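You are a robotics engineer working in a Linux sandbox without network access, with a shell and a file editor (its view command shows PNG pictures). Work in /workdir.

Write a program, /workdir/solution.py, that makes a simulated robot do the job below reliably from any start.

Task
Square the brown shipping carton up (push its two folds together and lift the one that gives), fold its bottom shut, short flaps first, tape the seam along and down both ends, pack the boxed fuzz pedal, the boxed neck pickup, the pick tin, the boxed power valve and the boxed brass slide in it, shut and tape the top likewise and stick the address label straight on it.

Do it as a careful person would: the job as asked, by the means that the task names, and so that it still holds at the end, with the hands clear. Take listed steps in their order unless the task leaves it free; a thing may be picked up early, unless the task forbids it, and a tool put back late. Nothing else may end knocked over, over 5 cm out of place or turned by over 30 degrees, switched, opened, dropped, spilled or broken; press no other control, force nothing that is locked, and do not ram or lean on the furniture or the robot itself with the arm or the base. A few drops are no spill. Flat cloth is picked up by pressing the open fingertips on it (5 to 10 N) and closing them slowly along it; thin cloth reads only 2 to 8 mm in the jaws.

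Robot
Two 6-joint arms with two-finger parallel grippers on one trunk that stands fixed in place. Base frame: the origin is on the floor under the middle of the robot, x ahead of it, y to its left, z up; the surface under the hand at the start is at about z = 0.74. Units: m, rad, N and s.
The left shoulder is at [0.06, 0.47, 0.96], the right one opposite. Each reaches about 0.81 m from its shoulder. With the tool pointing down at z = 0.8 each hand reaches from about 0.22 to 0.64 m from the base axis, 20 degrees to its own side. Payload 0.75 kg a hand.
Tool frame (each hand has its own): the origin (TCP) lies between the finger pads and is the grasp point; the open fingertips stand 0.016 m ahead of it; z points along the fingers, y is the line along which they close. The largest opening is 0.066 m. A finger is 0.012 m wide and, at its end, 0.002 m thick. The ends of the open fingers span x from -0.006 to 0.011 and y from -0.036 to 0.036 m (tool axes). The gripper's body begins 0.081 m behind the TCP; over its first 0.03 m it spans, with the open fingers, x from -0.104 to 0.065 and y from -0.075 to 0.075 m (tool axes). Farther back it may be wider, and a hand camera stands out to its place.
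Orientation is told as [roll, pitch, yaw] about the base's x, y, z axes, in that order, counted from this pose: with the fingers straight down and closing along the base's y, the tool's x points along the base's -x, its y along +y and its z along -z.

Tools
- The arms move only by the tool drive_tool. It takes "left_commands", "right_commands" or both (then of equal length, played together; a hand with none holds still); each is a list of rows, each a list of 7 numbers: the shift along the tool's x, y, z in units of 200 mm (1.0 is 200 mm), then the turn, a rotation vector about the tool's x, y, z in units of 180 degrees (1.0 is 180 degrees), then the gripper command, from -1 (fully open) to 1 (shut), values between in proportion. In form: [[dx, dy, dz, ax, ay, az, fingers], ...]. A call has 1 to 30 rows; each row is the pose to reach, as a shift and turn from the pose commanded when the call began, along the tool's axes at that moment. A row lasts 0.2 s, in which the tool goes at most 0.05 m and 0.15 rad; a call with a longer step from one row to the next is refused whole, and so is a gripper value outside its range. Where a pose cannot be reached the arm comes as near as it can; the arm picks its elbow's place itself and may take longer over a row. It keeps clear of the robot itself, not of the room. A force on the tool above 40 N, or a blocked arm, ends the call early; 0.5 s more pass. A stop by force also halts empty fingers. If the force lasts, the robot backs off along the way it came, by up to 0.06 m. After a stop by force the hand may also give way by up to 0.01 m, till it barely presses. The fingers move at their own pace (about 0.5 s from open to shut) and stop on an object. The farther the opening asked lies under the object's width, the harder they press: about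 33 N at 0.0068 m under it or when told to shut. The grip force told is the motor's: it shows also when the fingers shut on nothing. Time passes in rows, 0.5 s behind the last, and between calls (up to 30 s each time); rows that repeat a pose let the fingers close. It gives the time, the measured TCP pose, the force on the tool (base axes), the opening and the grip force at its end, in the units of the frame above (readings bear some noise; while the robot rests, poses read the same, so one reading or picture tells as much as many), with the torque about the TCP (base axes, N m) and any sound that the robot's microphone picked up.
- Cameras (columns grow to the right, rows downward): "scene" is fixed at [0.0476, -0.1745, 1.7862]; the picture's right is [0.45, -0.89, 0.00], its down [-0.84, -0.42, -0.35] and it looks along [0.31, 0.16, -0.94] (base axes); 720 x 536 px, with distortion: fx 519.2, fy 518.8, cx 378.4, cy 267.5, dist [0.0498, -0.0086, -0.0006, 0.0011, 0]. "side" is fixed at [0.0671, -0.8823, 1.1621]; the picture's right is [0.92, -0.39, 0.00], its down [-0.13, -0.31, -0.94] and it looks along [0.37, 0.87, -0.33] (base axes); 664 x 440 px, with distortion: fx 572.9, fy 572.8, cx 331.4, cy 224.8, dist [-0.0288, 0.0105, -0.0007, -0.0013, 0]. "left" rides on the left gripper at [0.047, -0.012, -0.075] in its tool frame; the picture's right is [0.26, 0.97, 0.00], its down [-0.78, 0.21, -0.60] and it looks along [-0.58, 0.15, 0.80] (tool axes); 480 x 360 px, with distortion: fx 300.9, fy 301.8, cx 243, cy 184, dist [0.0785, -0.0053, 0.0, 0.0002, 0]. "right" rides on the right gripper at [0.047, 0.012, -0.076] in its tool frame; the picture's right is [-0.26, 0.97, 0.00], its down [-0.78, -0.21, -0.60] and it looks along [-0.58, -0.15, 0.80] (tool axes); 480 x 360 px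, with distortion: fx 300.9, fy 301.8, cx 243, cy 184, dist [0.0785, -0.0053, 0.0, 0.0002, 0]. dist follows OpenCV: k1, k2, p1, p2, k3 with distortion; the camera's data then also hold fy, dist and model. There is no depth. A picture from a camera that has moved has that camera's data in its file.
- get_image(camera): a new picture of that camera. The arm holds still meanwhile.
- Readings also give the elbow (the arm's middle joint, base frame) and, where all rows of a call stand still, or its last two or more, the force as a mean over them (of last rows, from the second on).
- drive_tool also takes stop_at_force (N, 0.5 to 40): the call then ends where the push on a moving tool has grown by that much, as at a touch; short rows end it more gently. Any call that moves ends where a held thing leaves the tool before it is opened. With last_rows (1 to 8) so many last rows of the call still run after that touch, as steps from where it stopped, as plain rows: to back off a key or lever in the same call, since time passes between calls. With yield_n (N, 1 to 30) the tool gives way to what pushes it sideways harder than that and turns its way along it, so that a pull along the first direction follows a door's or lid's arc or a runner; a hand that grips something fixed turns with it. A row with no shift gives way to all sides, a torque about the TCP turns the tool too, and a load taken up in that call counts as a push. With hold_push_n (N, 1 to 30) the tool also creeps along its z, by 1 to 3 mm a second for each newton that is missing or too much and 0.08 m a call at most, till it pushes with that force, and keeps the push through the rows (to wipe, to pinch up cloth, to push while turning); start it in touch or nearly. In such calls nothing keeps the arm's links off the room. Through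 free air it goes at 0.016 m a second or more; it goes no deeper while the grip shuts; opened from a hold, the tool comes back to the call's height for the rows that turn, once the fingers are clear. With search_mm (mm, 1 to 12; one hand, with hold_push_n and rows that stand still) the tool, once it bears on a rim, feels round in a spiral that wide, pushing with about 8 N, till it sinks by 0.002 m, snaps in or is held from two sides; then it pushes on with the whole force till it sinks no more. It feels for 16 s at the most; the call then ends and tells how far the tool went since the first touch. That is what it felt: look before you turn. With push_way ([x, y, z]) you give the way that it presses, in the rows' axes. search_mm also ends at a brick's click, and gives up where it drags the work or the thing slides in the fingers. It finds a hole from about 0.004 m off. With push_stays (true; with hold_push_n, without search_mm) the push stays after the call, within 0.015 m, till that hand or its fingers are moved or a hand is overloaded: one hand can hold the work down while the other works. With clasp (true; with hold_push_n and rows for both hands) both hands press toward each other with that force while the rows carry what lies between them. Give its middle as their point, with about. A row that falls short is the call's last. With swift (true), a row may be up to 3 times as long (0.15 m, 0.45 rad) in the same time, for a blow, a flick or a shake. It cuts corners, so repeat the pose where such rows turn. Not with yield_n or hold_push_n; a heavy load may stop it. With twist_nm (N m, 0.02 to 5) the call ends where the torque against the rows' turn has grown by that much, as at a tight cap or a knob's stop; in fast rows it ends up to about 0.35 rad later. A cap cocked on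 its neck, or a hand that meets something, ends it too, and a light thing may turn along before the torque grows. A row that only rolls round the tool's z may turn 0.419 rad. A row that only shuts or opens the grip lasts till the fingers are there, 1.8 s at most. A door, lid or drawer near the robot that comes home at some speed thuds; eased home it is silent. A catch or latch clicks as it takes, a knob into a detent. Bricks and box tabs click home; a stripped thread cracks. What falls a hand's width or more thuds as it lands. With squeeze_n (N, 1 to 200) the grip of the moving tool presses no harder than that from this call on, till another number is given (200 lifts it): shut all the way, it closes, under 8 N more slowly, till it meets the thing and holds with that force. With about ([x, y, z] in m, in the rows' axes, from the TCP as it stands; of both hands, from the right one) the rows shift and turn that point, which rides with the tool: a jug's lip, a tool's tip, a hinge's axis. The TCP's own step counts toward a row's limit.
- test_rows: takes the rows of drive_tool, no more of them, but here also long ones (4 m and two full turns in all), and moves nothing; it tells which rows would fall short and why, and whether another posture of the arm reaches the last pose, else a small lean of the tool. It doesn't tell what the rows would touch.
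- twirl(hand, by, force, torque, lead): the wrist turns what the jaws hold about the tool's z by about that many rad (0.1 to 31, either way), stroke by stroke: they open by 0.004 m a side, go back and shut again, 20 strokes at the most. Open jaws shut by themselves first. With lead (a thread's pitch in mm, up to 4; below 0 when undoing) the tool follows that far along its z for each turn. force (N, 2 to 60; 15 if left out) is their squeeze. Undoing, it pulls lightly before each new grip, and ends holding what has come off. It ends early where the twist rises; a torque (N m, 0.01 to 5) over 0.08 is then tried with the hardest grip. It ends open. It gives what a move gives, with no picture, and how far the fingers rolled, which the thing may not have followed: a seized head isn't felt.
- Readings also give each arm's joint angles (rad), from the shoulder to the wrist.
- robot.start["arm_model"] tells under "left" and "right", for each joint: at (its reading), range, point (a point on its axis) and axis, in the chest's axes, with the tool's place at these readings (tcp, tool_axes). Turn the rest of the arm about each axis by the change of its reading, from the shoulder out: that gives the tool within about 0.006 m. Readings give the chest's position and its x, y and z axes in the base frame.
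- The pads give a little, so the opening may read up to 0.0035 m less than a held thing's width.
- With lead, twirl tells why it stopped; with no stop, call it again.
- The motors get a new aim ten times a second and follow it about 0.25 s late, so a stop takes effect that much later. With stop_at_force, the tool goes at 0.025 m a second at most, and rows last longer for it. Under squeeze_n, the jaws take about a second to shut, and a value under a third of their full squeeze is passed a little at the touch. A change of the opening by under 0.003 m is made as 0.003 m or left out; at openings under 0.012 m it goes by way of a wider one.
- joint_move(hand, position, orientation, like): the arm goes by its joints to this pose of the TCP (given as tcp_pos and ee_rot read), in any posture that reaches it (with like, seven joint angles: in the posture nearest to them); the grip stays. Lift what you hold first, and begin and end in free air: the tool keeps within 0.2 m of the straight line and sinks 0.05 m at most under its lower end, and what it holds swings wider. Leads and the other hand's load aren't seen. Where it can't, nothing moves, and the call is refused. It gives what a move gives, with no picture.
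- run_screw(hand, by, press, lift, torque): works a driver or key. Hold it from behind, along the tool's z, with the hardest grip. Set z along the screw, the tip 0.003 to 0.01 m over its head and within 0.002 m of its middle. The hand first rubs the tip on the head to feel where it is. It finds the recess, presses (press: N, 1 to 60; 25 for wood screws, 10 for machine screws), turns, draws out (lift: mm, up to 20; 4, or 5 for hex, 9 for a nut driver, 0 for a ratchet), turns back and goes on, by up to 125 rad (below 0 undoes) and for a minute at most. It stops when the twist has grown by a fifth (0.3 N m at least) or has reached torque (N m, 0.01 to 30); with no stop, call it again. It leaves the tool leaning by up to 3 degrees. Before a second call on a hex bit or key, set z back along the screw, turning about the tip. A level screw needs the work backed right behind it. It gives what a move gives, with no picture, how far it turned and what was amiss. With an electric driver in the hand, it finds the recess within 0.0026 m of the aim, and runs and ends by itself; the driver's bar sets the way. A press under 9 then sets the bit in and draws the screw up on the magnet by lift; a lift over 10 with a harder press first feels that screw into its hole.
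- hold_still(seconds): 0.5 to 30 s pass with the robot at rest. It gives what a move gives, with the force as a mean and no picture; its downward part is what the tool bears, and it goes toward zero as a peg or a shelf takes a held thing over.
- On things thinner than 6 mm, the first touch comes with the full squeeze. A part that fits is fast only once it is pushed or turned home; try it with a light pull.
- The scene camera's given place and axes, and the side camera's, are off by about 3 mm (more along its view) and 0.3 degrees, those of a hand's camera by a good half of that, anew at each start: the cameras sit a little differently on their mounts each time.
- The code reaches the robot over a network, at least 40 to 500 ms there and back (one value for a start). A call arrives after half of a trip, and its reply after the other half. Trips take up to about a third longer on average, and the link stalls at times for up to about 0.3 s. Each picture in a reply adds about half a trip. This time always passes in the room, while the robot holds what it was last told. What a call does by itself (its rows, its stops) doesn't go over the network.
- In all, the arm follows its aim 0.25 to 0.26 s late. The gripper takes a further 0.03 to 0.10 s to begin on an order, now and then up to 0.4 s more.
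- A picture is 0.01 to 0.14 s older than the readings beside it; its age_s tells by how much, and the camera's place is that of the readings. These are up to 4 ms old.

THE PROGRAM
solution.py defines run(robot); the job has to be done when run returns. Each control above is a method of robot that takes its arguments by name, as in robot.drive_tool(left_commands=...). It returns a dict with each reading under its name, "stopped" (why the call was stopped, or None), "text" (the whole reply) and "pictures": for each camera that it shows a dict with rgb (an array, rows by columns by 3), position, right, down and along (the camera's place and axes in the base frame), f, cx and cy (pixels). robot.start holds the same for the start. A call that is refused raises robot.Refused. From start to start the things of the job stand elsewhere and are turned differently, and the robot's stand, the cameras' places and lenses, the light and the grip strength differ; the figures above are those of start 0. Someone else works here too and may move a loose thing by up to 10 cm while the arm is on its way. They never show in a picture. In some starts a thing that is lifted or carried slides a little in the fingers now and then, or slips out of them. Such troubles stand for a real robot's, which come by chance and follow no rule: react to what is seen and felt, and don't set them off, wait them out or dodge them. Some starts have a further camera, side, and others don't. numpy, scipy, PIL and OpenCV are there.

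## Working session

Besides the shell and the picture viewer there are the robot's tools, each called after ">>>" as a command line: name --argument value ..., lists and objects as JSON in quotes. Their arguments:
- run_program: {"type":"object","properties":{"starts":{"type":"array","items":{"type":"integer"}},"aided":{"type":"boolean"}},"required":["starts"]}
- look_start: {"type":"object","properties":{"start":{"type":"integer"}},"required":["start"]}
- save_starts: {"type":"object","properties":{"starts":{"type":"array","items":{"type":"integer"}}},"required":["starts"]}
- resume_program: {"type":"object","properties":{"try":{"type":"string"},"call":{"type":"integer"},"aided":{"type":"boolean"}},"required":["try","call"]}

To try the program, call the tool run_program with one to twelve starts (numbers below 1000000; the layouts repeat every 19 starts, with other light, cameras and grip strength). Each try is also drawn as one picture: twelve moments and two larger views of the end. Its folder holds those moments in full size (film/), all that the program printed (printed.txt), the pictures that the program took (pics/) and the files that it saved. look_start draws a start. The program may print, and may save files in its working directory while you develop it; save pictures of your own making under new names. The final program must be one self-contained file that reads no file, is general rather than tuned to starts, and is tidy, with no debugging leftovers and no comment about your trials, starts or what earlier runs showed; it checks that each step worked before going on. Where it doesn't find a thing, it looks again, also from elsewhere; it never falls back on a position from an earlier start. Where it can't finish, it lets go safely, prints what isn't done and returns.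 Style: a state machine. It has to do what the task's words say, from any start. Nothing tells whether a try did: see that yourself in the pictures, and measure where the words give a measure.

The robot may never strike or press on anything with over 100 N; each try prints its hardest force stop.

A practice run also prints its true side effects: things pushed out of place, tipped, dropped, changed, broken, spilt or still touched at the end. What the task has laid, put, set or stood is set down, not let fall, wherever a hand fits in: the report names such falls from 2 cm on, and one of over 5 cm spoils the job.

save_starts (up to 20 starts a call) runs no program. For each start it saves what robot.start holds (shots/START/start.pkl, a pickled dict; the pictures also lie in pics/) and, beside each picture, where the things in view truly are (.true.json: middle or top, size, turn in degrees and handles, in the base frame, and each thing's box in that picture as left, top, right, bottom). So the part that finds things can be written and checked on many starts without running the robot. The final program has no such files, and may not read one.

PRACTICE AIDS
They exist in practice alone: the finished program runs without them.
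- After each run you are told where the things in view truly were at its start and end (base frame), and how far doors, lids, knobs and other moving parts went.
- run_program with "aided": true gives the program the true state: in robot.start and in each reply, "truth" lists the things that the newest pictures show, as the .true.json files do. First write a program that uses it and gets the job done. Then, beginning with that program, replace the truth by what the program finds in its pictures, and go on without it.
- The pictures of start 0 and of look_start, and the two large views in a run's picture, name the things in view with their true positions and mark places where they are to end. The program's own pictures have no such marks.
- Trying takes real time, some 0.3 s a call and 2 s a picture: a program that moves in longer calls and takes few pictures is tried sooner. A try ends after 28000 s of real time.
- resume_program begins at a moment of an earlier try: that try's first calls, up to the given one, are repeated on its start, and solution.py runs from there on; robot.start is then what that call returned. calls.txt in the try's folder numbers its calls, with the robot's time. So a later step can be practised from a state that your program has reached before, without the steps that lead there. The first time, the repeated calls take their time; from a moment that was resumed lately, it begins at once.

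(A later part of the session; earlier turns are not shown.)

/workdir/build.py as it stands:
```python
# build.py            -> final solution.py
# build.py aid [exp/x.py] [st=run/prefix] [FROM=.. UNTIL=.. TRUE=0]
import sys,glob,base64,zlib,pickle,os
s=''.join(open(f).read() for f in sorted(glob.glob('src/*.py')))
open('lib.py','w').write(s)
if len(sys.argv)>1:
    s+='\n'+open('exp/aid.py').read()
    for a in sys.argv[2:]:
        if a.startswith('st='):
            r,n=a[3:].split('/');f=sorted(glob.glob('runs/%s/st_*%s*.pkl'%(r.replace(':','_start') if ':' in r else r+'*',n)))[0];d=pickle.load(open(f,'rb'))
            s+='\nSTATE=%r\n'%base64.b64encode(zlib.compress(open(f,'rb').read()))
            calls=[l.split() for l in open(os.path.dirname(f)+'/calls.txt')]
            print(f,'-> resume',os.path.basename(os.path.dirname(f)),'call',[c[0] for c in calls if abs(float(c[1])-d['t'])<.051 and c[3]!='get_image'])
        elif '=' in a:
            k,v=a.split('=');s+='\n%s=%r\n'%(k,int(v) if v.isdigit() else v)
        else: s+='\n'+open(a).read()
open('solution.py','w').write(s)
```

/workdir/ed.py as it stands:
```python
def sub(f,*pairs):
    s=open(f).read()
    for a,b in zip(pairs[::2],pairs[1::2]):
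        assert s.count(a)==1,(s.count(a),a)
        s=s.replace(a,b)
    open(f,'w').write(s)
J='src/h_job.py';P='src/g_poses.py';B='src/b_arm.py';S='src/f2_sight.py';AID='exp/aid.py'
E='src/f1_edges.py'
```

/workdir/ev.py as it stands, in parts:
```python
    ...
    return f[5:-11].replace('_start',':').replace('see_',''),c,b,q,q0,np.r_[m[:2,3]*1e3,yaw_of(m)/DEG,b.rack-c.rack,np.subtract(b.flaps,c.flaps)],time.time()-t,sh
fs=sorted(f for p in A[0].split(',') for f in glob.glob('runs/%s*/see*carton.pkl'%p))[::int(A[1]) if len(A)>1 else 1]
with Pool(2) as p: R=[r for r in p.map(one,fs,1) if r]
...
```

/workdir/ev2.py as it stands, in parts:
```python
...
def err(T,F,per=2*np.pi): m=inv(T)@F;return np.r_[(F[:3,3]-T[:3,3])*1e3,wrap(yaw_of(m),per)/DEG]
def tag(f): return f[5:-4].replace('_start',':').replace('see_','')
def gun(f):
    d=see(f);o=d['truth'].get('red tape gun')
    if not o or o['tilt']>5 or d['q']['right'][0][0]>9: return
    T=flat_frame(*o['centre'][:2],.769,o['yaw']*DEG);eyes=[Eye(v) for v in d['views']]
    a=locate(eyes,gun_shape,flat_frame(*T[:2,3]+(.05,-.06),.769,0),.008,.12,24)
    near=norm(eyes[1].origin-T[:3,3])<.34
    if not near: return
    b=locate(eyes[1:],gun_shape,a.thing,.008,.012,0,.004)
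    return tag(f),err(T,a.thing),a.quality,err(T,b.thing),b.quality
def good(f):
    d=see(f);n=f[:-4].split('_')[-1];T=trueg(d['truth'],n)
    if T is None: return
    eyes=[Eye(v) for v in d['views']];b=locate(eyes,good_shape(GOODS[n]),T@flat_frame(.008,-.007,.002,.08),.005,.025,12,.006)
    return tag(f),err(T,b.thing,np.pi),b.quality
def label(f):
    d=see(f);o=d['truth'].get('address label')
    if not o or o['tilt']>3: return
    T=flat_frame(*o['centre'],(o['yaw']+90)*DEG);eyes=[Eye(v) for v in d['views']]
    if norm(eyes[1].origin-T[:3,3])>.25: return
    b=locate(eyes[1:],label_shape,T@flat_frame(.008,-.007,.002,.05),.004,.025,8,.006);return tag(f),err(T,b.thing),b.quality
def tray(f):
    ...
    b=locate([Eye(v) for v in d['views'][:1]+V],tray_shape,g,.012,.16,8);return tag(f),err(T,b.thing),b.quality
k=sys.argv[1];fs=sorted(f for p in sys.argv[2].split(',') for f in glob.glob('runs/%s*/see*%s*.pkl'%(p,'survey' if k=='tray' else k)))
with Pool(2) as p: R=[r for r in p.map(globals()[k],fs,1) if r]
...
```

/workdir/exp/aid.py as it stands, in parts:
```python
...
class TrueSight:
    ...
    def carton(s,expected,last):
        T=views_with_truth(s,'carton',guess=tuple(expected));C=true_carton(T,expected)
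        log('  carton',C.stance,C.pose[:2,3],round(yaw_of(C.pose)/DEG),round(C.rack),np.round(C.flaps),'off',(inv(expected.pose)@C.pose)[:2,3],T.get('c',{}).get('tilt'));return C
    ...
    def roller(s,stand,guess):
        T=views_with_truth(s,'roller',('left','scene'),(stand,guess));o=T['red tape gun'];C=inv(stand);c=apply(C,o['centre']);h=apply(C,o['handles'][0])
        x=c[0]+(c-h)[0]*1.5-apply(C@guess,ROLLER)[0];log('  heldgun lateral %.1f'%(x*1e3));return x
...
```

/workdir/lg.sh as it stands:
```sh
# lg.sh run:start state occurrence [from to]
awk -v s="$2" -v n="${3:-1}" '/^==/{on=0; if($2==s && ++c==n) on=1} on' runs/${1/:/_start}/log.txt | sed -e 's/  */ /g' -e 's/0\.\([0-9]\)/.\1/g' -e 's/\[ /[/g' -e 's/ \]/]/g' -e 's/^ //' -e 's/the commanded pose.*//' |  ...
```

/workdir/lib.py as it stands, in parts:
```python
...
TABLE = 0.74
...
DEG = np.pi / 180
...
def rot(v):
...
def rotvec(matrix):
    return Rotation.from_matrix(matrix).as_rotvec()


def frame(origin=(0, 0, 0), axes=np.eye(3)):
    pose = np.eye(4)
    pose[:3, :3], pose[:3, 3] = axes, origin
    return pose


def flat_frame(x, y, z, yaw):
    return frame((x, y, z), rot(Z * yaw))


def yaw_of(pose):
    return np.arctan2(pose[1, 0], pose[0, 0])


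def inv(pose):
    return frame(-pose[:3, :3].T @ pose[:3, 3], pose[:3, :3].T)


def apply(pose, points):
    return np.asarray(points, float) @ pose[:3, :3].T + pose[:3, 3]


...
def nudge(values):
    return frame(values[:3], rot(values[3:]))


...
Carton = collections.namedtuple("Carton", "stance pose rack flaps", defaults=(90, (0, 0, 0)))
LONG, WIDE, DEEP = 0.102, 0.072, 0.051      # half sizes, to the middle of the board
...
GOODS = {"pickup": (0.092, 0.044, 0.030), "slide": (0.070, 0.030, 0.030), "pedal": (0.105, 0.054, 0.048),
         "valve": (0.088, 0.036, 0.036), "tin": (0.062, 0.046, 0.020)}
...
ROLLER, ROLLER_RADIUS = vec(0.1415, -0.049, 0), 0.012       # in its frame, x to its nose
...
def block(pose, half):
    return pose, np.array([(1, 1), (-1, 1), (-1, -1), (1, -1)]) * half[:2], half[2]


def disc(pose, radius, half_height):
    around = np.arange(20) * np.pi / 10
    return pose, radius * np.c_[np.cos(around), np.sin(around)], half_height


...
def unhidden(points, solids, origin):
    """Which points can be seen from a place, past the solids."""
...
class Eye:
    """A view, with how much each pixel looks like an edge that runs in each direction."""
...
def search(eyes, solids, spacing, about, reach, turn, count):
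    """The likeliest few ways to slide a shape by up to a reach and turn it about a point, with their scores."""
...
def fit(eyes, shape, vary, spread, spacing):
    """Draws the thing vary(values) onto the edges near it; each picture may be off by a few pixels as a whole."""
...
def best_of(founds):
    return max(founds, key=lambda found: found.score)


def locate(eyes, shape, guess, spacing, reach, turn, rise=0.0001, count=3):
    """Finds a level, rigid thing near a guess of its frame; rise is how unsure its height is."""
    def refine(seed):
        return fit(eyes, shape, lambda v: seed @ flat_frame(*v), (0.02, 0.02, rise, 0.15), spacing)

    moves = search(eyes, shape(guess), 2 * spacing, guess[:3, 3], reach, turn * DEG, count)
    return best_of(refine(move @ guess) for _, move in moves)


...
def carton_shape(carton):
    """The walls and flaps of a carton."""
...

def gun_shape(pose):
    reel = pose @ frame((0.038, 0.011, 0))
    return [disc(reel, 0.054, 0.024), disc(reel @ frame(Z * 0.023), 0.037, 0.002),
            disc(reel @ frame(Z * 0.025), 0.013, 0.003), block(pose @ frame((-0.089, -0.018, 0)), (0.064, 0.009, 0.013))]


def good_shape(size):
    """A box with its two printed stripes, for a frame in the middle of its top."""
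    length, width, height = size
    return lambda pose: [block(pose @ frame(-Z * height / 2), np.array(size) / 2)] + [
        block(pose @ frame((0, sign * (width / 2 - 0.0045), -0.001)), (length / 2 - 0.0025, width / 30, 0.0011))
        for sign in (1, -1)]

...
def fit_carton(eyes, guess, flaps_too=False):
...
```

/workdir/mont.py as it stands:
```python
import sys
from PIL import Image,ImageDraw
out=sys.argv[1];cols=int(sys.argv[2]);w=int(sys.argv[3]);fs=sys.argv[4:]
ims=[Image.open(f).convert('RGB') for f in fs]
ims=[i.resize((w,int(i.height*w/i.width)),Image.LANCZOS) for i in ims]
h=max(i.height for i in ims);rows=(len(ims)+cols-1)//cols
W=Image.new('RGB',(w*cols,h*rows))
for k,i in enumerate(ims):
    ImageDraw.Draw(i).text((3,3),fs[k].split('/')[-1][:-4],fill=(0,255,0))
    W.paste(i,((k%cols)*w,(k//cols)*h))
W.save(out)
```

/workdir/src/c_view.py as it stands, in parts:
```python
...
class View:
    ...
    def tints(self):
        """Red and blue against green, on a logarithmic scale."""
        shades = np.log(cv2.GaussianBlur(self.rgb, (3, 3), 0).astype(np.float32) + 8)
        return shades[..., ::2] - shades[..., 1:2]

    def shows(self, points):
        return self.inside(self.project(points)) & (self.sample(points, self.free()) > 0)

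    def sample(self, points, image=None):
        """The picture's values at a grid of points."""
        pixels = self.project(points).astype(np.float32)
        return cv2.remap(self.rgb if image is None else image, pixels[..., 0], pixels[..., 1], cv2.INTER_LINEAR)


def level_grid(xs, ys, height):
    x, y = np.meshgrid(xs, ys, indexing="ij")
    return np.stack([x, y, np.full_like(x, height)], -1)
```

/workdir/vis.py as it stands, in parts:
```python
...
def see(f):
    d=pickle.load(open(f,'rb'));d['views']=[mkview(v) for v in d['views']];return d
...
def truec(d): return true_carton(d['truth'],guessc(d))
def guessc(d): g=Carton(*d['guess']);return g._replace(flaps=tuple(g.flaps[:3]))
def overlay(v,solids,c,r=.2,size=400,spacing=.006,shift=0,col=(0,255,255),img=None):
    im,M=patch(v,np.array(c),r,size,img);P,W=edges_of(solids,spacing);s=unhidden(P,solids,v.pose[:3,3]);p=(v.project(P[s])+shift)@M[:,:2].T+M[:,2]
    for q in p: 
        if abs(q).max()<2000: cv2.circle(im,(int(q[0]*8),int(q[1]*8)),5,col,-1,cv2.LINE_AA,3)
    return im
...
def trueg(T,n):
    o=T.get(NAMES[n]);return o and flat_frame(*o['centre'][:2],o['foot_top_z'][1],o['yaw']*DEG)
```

View /workdir/v/a.png

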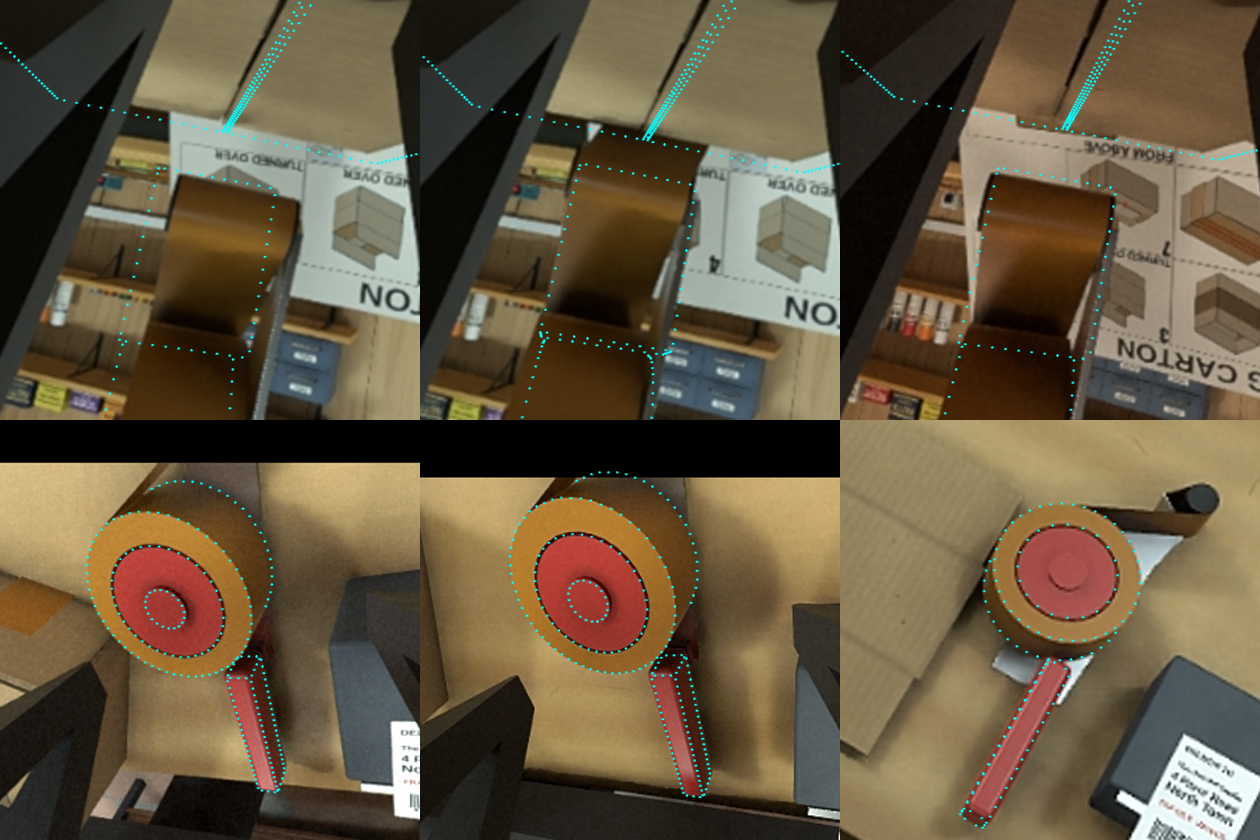

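```bash
cd /workdir && python3 - <<'E'
from ed import *
sub(E,'''def locate(eyes, shape, guess, spacing, reach, turn, rise=0.0001, count=3):
    """Finds a level, rigid thing near a guess of its frame; rise is how unsure its height is."""
    def refine(seed):
        return fit(eyes, shape, lambda v: seed @ flat_frame(*v), (0.02, 0.02, rise, 0.15), spacing)

    moves = search(eyes, shape(guess), 2 * spacing, guess[:3, 3], reach, turn * DEG, count)
    return best_of(refine(move @ guess) for _, move in moves)
''','''def locate(eyes, shape, guess, spacing, reach, turn, shift=(0.02, 0.02, 1e-4), tilt=(1e-4, 1e-4, 0.15)):
    """Finds a rigid thing near a guess of its frame; shift and tilt tell how freely it may then be fitted."""
    def refine(seed):
        return fit(eyes, shape, lambda values: seed @ nudge(values), (*shift, *tilt), spacing)

    moves = search(eyes, shape(guess), 2 * spacing, guess[:3, 3], reach, turn * DEG, 3)
    return best_of(refine(move @ guess) for _, move in moves)
''')
sub(S,'''def gun_shape(pose):
    reel = pose @ frame((0.038, 0.011, 0))
    return [disc(reel, 0.054, 0.024), disc(reel @ frame(Z * 0.023), 0.037, 0.002),
            disc(reel @ frame(Z * 0.025), 0.013, 0.003), block(pose @ frame((-0.089, -0.018, 0)), (0.064, 0.009, 0.013))]
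''','''def gun_shape(pose):
    """The tape gun's reel with its hub, and its handle."""
    reel = pose @ frame((0.038, 0.011, 0))
    return [disc(reel, 0.054, 0.024), disc(reel @ frame(Z * 0.023), 0.0365, 0.002),
            disc(reel @ frame(Z * 0.025), 0.013, 0.003), block(pose @ frame((-0.088, -0.018, 0)), (0.063, 0.009, 0.011))]


def nose_shape(pose):
    """The tape on its way from the reel to the roller."""
    return [gun_shape(pose)[0], block(pose @ frame(ROLLER), (0.011, 0.011, 0.024)),
            block(pose @ flat_frame(0.111, -0.017, 0, -61 * DEG), (0.04, 0.0003, 0.024))]
''')
E
python3 build.py; python3 - <<'E'
from ed import *
sub('ev2.py',".008,.012,0,.004)",".008,.012,0,(.02,.02,.004))",".005,.025,12,.006)",".005,.025,12,(.02,.02,.006))",".004,.025,8,.006)",".004,.025,8,(.02,.02,.006))",
"k=sys.argv[1]",'''def roller(f):
    d=see(f);stand,g=d['guess'];o=d['truth']['red tape gun'];eyes=[Eye(d['views'][0])];C=inv(stand);c=apply(C,o['centre']);h=apply(C,o['handles'][0])
    x=c[0]+(c-h)[0]*1.5-apply(C@g,ROLLER)[0]
    shape=lambda p:carton_shape(Carton('top',p,90,(90,90,90)))
    a=locate(eyes,shape,stand,.006,.014,0,(.008,.004,.002),(1e-4,1e-4,.03));b=locate(eyes,nose_shape,g,.004,.026,0,(.005,.005,.012),(.03,.03,.03))
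    far=apply(C,apply(a.thing,(0,-.09,0)))[0];r=apply(C,apply(b.thing,ROLLER))-apply(C@g,ROLLER)
    if os.environ.get('PIC'): cv2.imwrite('v/r_%s.png'%tag(f).replace('/','_'),overlay(d['views'][0],nose_shape(b.thing)+shape(a.thing),apply(g,ROLLER),.07,260,.005)[...,::-1])
    return tag(f)[:-7],np.array([x,r[0]-far,far,r[1],r[2]])*1e3,a.quality,b.quality
def held(f):
    d=see(f);o=d['truth'].get('address label');eyes=[Eye(v) for v in d['views']];g=d['guess']@frame(axes=rot(-X*12*DEG));T=flat_frame(*o['centre'],(o['yaw']+90)*DEG)
    b=locate(eyes,label_shape,g,.005,.03,20,(.01,.01,.008),(.15,.15,.15));return tag(f),err(T,b.thing),b.quality,rotvec((inv(d['guess'])@b.thing)[:3,:3])/DEG,o['tilt']
k=sys.argv[1]''')
E
export OMP_NUM_THREADS=1 OPENBLAS_NUM_THREADS=1; PIC=1 python3 ev2.py roller 090,084,085,086 | paste - - -; python3 ev2.py held 090,078; python3 - <<'E'
from vis import *
rows={}
for f in sorted(glob.glob('runs/0[79]*/see_survey.pkl')):
    d=see(f);T=d['truth'];W={}
    g=level_grid(np.arange(.25,.6,.01),np.arange(-.3,.3,.01),TABLE)
    for cam in('scene','left','right'):
        s=np.vstack([np.c_[v.sample(g,v.tints())[v.shows(g)],v.sample(g).sum(2)[v.shows(g)]] for v in d['views'] if v.camera==cam]);W[cam]=np.median(s[s[:,2]>np.median(s[:,2]),:2],0)
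        rows.setdefault('bench'+cam,[]).append(W[cam])
    for v in d['views'][:1]+[v for v in d['views'] if v.camera=='left'][:4]:
        t=v.tints()-W[v.camera].astype(np.float32)
        for n in GOODS:
            G=trueg(T,n)
            if G is None: continue
            p=apply(G,level_grid(np.array([-.42,-.38,.38,.42])*GOODS[n][0],np.linspace(-.25,.25,7)*GOODS[n][1],0))
            if v.shows(p).all(): rows.setdefault(n+('S' if v.camera=='scene' else ''),[]).append(np.median(v.sample(p,t).reshape(-1,2),0))
for k,r in sorted(rows.items()): print(k,len(r),*np.percentile(r,[0,10,50,90,100],axis=0).T.round(2))
E
```

```text
084:13/03567 [ 2 -3 -3  4 -2] 0.34 0.55	084:13/03826 [14 14 -3 -1 -3] 0.35 0.45	085:17/02813 [13  8  3 14  0] 0.33 0.45
085:17/03047 [  1   0   2 -17   4] 0.31 0.39	090:19/03384 [ 9  7 -5 13 -4] 0.34 0.46	090:19/03652 [ 5  4 -5 13 -7] 0.34 0.41
090:19/08982 [14  9 -4  9 -1] 0.33 0.42	090:19/09217 [11  8 -3 20 -7] 0.33 0.36	090:22/02753 [16 11 -4 17 -4] 0.31 0.49
090:22/03017 [ 2  1 -6  6 -8] 0.33 0.47	090:22/07695 [13 13 -8 15 -1] 0.27 0.44	090:22/07944 [  8   5  -5 -10   4] 0.33 0.33
090:26/04068 [ 7  4 -8 12 -4] 0.3 0.45	090:26/04298 [ 9  7 -8  2 -4] 0.3 0.42	090:26/09935 [ 7  4 -6  2  2] 0.32 0.52
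090:26/10142 [ 8  7 -7  0 -5] 0.31 0.47	090:29/03213 [ 6  8 -4  7  3] 0.31 0.49	090:29/03420 [ 8 10 -4  7 -5] 0.31 0.43
090:29/08768 [ 7  5 -1 11  2] 0.31 0.46	090:29/08947 [12 11  0  3 -5] 0.32 0.4	090:31/03535 [-1 -8  3  3 -2] 0.3 0.53
090:31/03847 [12 12  3 -3 -1] 0.3 0.41	090:33/02960 [ 2 -7  3  0 -5] 0.29 0.5	090:33/03147 [ 6  5  2 -1 -5] 0.28 0.39
090:34/02979 [12 13 -4  3  2] 0.3 0.49	090:34/03202 [ 0  2 -3 15  5] 0.3 0.37	090:34/04403 [17 19 -8  9  3] 0.21 0.51
090:34/04647 [  0   2  -6 -20   4] 0.2 0.36	090:34/10185 [19 17 -3  5  2] 0.31 0.51	090:34/10438 [  8 -34  -3  13   4] 0.32 0.17
090:37/02935 [ 7  7 -1 15 -2] 0.3 0.47	090:37/03163 [ 9  6 -1  9 -5] 0.28 0.42	
078:1/02746_heldgun [117 289 292  63] 0.49 [ 9 10 -3] 0
078:13/03523_heldgun [147 325 296 156] 0.62 [-2  1 -5] 0
078:17/02802_heldgun [142 200 292 104] 0.56 [ 2  3 -4] 0
078:2/03940_heldgun [201 317 295  -3] 0.61 [-4  2  0] 0
078:4/02911_heldgun [162 228 298 -53] 0.35 [-32   0  -1] 0
078:5/02567_heldgun [252 204 293 125] 0.62 [16  1 -5] 0
078:9/03530_heldgun [235 301 294  53] 0.6 [ 1  2 -2] 0
090:19/10694_held [ 0 -2  1 -2] 0.68 [-16   5  12] 19
090:26/11004_held [ 0 -2  4 -2] 0.65 [-16   6   1] 18
090:29/09798_held [-3  3  3 -1] 0.67 [-15   6   2] 18
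090:34/11591_held [-1 -1  0 -2] 0.65 [-16   6   1] 18
benchleft 22 [0.07 0.11 0.16 0.18 0.23] [-0.38 -0.37 -0.34 -0.31 -0.29]
benchright 22 [0.12 0.12 0.15 0.18 0.19] [-0.38 -0.36 -0.33 -0.28 -0.27]
benchscene 22 [0.1  0.12 0.15 0.25 0.53] [-0.54 -0.4  -0.34 -0.29 -0.26]
pedal 35 [0.48 0.62 0.72 0.79 0.8 ] [0.22 0.24 0.26 0.28 0.29]
pedalS 22 [0.5  0.55 0.62 0.69 0.69] [0.27 0.27 0.28 0.28 0.3 ]
pickup 29 [-0.31 -0.31 -0.29 -0.27 -0.24] [0.43 0.5  0.56 0.59 0.62]
pickupS 22 [-0.31 -0.3  -0.27 -0.26 -0.24] [0.4  0.49 0.52 0.56 0.58]
slide 28 [-0.08 -0.    0.02  0.05  0.06] [0.52 0.68 0.74 0.77 0.78]
slideS 22 [-0.05 -0.01  0.01  0.04  0.05] [0.57 0.67 0.71 0.77 0.77]
tin 20 [-0.63 -0.6  -0.56 -0.46 -0.45] [0.15 0.15 0.17 0.19 0.19]
tinS 22 [-0.6  -0.58 -0.5  -0.46 -0.41] [0.16 0.17 0.18 0.19 0.2 ]
valve 46 [-0.17 -0.13 -0.1  -0.09 -0.08] [-0.54 -0.53 -0.46 -0.37 -0.26]
valveS 22 [-0.22 -0.19 -0.1  -0.09 -0.09] [-0.51 -0.51 -0.48 -0.36 -0.25]
```

```bash
cd /workdir && python3 mont.py v/a.png 4 260 v/r_090:34_10438_roller.png v/r_090:31_03535_roller.png v/r_090:33_02960_roller.png v/r_085:17_02813_roller.png v/r_090:22_07944_roller.png v/r_090:19_09217_roller.png v/r_090:34_04647_roller.png v/r_090:22_02753_roller.png; rm v/r_*
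```

```text
(no output)
```

View /workdir/v/a.png

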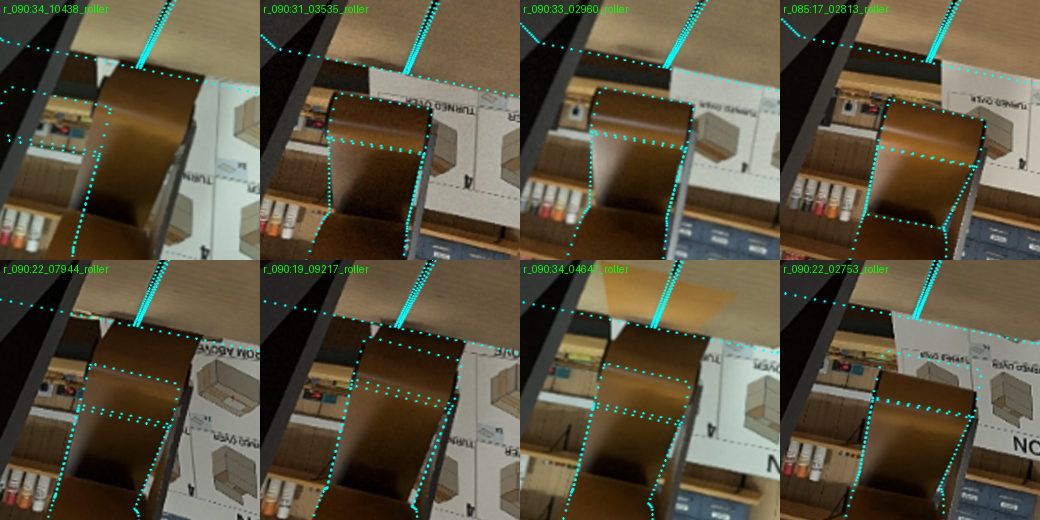

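```bash
cd /workdir && for s in 26 31 33 37; do echo "## $s"; grep "^==\|  carton\|MOVED\|  gun" runs/090_start$s/log.txt | grep -v "== inspect" | awk '/^==/{st=$2" "$3;next}/carton/{split($0,a,"off");split(a[2],b,/[][ ]+/);if(b[2]>.014||b[2]<-.014||b[3]>.014||b[3]<-.014)print st,$0;next}/MOVED/{print st,$0}' | sed 's/  */ /g' | cut -c1-120; done; grep -h MOVED runs/07*/log.txt runs/090*/log.txt | head; bash lg.sh 090:26 square 1 | head -24 | cut -c1-125
```

```text
## 26
square 49.3 carton tube [ 0.347 -0.019] 0 2 [0 0 0 0] off [-0.001 0.079] 0
square 102.6 carton tube [ 0.346 -0.06 ] 1 78 [0 0 0 0] off [0.001 0.037] 0
stand_up 145.0 carton bottom [0.365 0.005] 1 89 [0. 0. 0. 0.] off [-0.015 0.005] 90
fold_short 176.2 carton bottom [0.361 0.038] 9 88 [36. -1. 87. 83.] off [-0.003 0.034] 90
fold_short 243.8 carton bottom [0.376 0.026] -1 91 [46. -1. 85. 88.] off [0. 0.021] 90
lay_down 514.8 carton side [0.478 0.004] 0 89 [0 0 0 0] off [0.098 0.004] 0
fold_short 764.2 carton top [0.345 0.134] -10 91 [ 23. -32. 81. 84.] off [0.016 0.096] 89
fold_short 833.4 carton top [0.324 0.081] -1 91 [ 41. -30. 85. 86.] off [-0.008 0.04 ] 90
## 31
square 80.7 carton tube [ 0.319 -0.065] -7 79 [0 0 0 0] off [-0.01 0.036] 0
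## 33
survey 0.0 carton tube [0.406 0.005] 23 2 [0 0 0 0] off [-0.024 0.008] 0
square 61.7 carton tube [ 0.343 -0.004] 0 78 [0 0 0 0] off [-0.002 0.048] 0
fold_short 133.8 carton bottom [ 0.351 -0.003] -5 87 [45. -0. 88. 84.] off [-0.015 -0.006] 90
true_up 660.9 carton top [0.319 0.064] -10 93 [-26. -33. 0. -0.] off [-0.016 0.004] 90
## 37
survey 0.0 carton tube [0.41 0.108] 0 2 [0 0 0 0] off [-0.02 0.011] 0
square 55.5 carton tube [0.351 0.079] 0 78 [0 0 0 0] off [-0.003 0.028] 0
== 49.3
45 square:839 | l[.346 .149 .863] e[1 -1 3] F[-3 4 0] g.0000 | r[.35 -.218 .859] e[-1 -4 0] F[-4 -3 1] g.0000 
46 square:840 | l[.346 .149 .8] e[1 -1 0] F[0 0 2] g.0000 | r[.354 -.213 .8] e[2 1 0] F[1 1 2] g.0000 
47 square:841 | l[.345 .15 .751] e[0 0 -1] F[0 -1 2] g.0000 | r[.352 -.214 .752] e[0 0 0] F[1 2 2] g.0000 
48 square:842 | l[.347 .148 .741] e[1 -2 4] F[-2 2 6] g.0000 | r[.354 -.213 .74] e[3 1 3] F[0 1 2] g.0000 
49 square:845 | l[.344 .149 .747] e[-1 -1 0] F[3 -2 -5] g.0000 | r[.349 -.214 .76] e[-2 0 0] F[4 2 -3] g.0000 
50 square:846 | l[.346 .148 .747] e[1 0 0] F[-2 2 2] g.0000 | r[.351 -.199 .76] e[0 0 1] F[-4 -3 1] g.0260 
51 square:848 | l[.347 .147 .745] e[2 0 1] F[-2 2 2] g.0000 | r[.351 -.196 .751] e[0 2 0] F[-4 -2 2] g.0260 
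52 square:849 | l[.345 .146 .744] e[0 -1 0] F[1 0 2] g.0000 | r[.351 -.197 .75] e[0 0 -1] F[4 3 -3] g.0260 
53 square:849 | l[.344 .147 .743] e[-1 0 -1] F[2 -1 0] g.0000 | r[.351 -.199 .75] e[0 -1 0] F[1 0 -3] g.0260 
54 square:849 | l[.345 .147 .743] e[0 0 -1] F[0 -1 -2] g.0000 | r[.352 -.196 .752] e[1 1 1] F[4 3 -2] g.0260 
55 square:851 | l[.346 .14 .744] e[1 2 0] F[-2 3 1] g.0000 | r[.351 -.188 .751] e[0 -2 0] F[-3 -3 2] g.0260 
56 open_to:860 | l[.342 .133 .748] e[-3 -7 4] F[2 -2 -2] g.0000 | r[.347 -.18 .753] e[-4 8 2] F[2 1 -4] g.0260 
57 open_to:860 | l[.335 .12 .752] e[-10 -19 8] F[-1 1 -3] g.0000 | r[.339 -.168 .762] e[-12 20 6] F[0 1 -4] g.0260 
58 open_to:860 | l[.334 .11 .756] e[-11 -29 12] F[-1 1 -2] g.0000 | r[.338 -.159 .77] e[-13 28 7] F[-1 -1 -4] g.0260 
59 open_to:860 | l[.332 .107 .757] e[-13 -31 13] F[0 2 -2] g.0000 | r[.338 -.158 .781] e[-13 30 9] F[0 -1 -3] g.0260 
60 open_to:860 | l[.333 .108 .757] e[-13 -28 12] F[-3 2 2] g.0000 | r[.336 -.16 .79] e[-15 27 6] F[0 0 -3] g.0260 
61 open_to:860 | l[.334 .11 .755] e[-11 -20 9] F[-3 4 2] g.0000 | r[.338 -.166 .802] e[-13 20 1] F[-1 -1 -4] g.0260 
62 open_to:860 | l[.338 .109 .754] e[-7 -13 6] F[-2 2 3] g.0000 | r[.341 -.171 .82] e[-10 13 -1] F[0 1 -2] g.0260 
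63 open_to:860 | l[.344 .097 .753] e[-2 -8 5] F[-2 3 1] g.0000 | r[.343 -.173 .845] e[-8 9 0] F[0 0 -4] g.0260 
64 open_to:860 | l[.344 .076 .752] e[-2 -4 4] F[-3 3 3] g.0000 | r[.344 -.172 .866] e[-7 6 -2] F[-1 0 -3] g.0260 
65 open_to:860 | l[.345 .048 .751] e[-2 -3 4] F[-1 0 2] g.0000 | r[.346 -.171 .879] e[-4 2 -2] F[0 0 -3] g.0260 
66 open_to:860 | l[.345 .018 .75] e[-2 -2 3] F[-1 2 3] g.0000 | r[.345 -.166 .884] e[-5 2 -2] F[-3 -3 -1] g.0260 
67 square:876 | r[.346 -.17 .877] e[-4 -3 -9] F[-4 -4 -1] g.0260 
```

```bash
cd /workdir && cat > tc.py <<'E'
from vis import *
from multiprocessing import Pool
cv2.setNumThreads(1)
def one(f):
    d=see(f)
    try: c=truec(d)
    except Exception: return
    g=guessc(d)
    if min(g.flaps)<85 or c.stance not in('top','bottom') or abs(yaw_of(c.pose))<.7: return
    eyes=[Eye(v) for v in d['views']];b=fit_carton(eyes,c);S=carton_shape(b.thing)
    line=np.array([(0,-LONG-.003,z) for z in(-.045,-.03,-.012)]+[(0,y,.003) for y in np.linspace(-.09,.09,10)]+[(0,LONG+.003,z) for z in(-.012,-.03,-.045)])
    P=apply(b.thing.pose,line[:,None]+np.array([-.055,-.008,.008,.055])[:,None]*X);out=[]
    for e,sh in zip(eyes,b.shifts):
        v=e.view;t=v.sample(P,v.tints());ok=v.shows(P).all(1)&unhidden(P[:,1],S,e.origin)
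        y=t[...,0]-t[...,1];o=y[:,1:3].mean(1)-y[:,::3].mean(1)
        out.append(''.join('.' if not k else str(int(np.clip(x*10,0,9))) for k,x in zip(ok,o)))
    return f[5:-11].replace('_start',':').replace('see_',''),c.stance[0],*out
fs=sorted(f for p in sys.argv[1].split(',') for f in glob.glob('runs/%s*/see*carton.pkl'%p))
with Pool(2) as p:
    for r in p.map(one,fs,4):
        if r: print(*r)
E
python3 tc.py 090,078,084,085,086
```

```text
078:1/03425 b 1117677777777... ...555566677.... ...0002356677...
084:13/04629 b ...5556666666322 ...5555566777... ....001345677...
090:19/04369 b ...6565666666444 ...4444555677... ...0000245677...
090:19/09943 t ...5555565666444 ...4444445566534 ..00000134567...
090:19/10211 t ...5555566666444 ...4444445566.33 ..00000134567...
090:19/10463 t ...5555566666454 ...4444445566534 ..00000134567...
090:22/03679 b ...2222233344555 ...4555666777... ...0001356678...
090:22/08617 t ...2222233344444 ...4555566677.23 ..00000345677...
090:22/08857 t ...2222333344444 ...4555566677424 ..00000245677...
090:22/09095 t ...2222233344444 ...4555566677.23 ..00000245667...
090:22/09339 t ...2222233344444 ...4555566677323 ..00000245677...
090:26/04954 b ...2333445566542 ...4455566777... ....013457788...
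090:26/10788 t ...2334445566554 ...4444455667.25 .000001356777...
090:26/11348 t ...2332222566654 ...4442223667.25 .000001123677...
090:29/04092 b ...6666666556343 ...666667778.... ...0000245677...
090:29/09591 t ...6666565555433 ...5556666777.44 ..00000134567...
090:31/04731 b ...4444444444430 ...4454555677..0 ...0000235667...
090:33/03916 b ...2233445556333 ...5555566777... ....001345678...
090:34/05440 b ...6666666666431 ...4555566677... ...0000245677...
090:34/11336 t ...6666666666443 ...4444555667.30 ..00000134567...
090:34/11972 t ...6663323666443 ...4441122567.31 ..00000123567...
090:37/03862 b ...6666666667344 ...555566677.... .1.0002456778...
```

```bash
cd /workdir; ls; wc -l src/*.py; cat build.py
```

```text
an1.py
an2.py
an3.py
an4.py
build.py
cal1.pkl
cal11.pkl
crop.py
dry.py
ed.py
ed1.py
ev.py
ev2.py
exp
f2.pkl
g2.pkl
kin.py
last.sh
layouts.pkl
lg.sh
lib.py
mont.py
off.py
old
pics
rl.sh
runs
s1.pkl
shots
sm.sh
solution.py
src
start0
t1.pkl
t1.py
t10a.pkl
t10b.pkl
t10c.pkl
t13a.pkl
t13b.pkl
t2.py
t3.py
t4.py
t8a.pkl
tc.py
tools.py
tp.py
tr.py
u1a.pkl
u1b.pkl
u2a.pkl
u2b.pkl
v
vis.py
vl.sh
  102 src/a_geom.py
  313 src/b_arm.py
   84 src/c_view.py
   89 src/d_calib.py
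   20 src/e_things.py
  149 src/f1_edges.py
   87 src/f2_sight.py
  101 src/g_poses.py
  560 src/h_job.py
    7 src/i_run.py
 1512 total
# build.py            -> final solution.py
# build.py aid [exp/x.py] [st=run/prefix] [FROM=.. UNTIL=.. TRUE=0]
import sys,glob,base64,zlib,pickle,os
s=''.join(open(f).read() for f in sorted(glob.glob('src/*.py')))
open('lib.py','w').write(s)
if len(sys.argv)>1:
    s+='\n'+open('exp/aid.py').read()
    for a in sys.argv[2:]:
        if a.startswith('st='):
            r,n=a[3:].split('/');f=sorted(glob.glob('runs/%s/st_*%s*.pkl'%(r.replace(':','_start') if ':' in r else r+'*',n)))[0];d=pickle.load(open(f,'rb'))
            s+='\nSTATE=%r\n'%base64.b64encode(zlib.compress(open(f,'rb').read()))
            calls=[l.split() for l in open(os.path.dirname(f)+'/calls.txt')]
            print(f,'-> resume',os.path.basename(os.path.dirname(f)),'call',[c[0] for c in calls if abs(float(c[1])-d['t'])<.051 and c[3]!='get_image'])
        elif '=' in a:
            k,v=a.split('=');s+='\n%s=%r\n'%(k,int(v) if v.isdigit() else v)
        else: s+='\n'+open(a).read()
open('solution.py','w').write(s)
```

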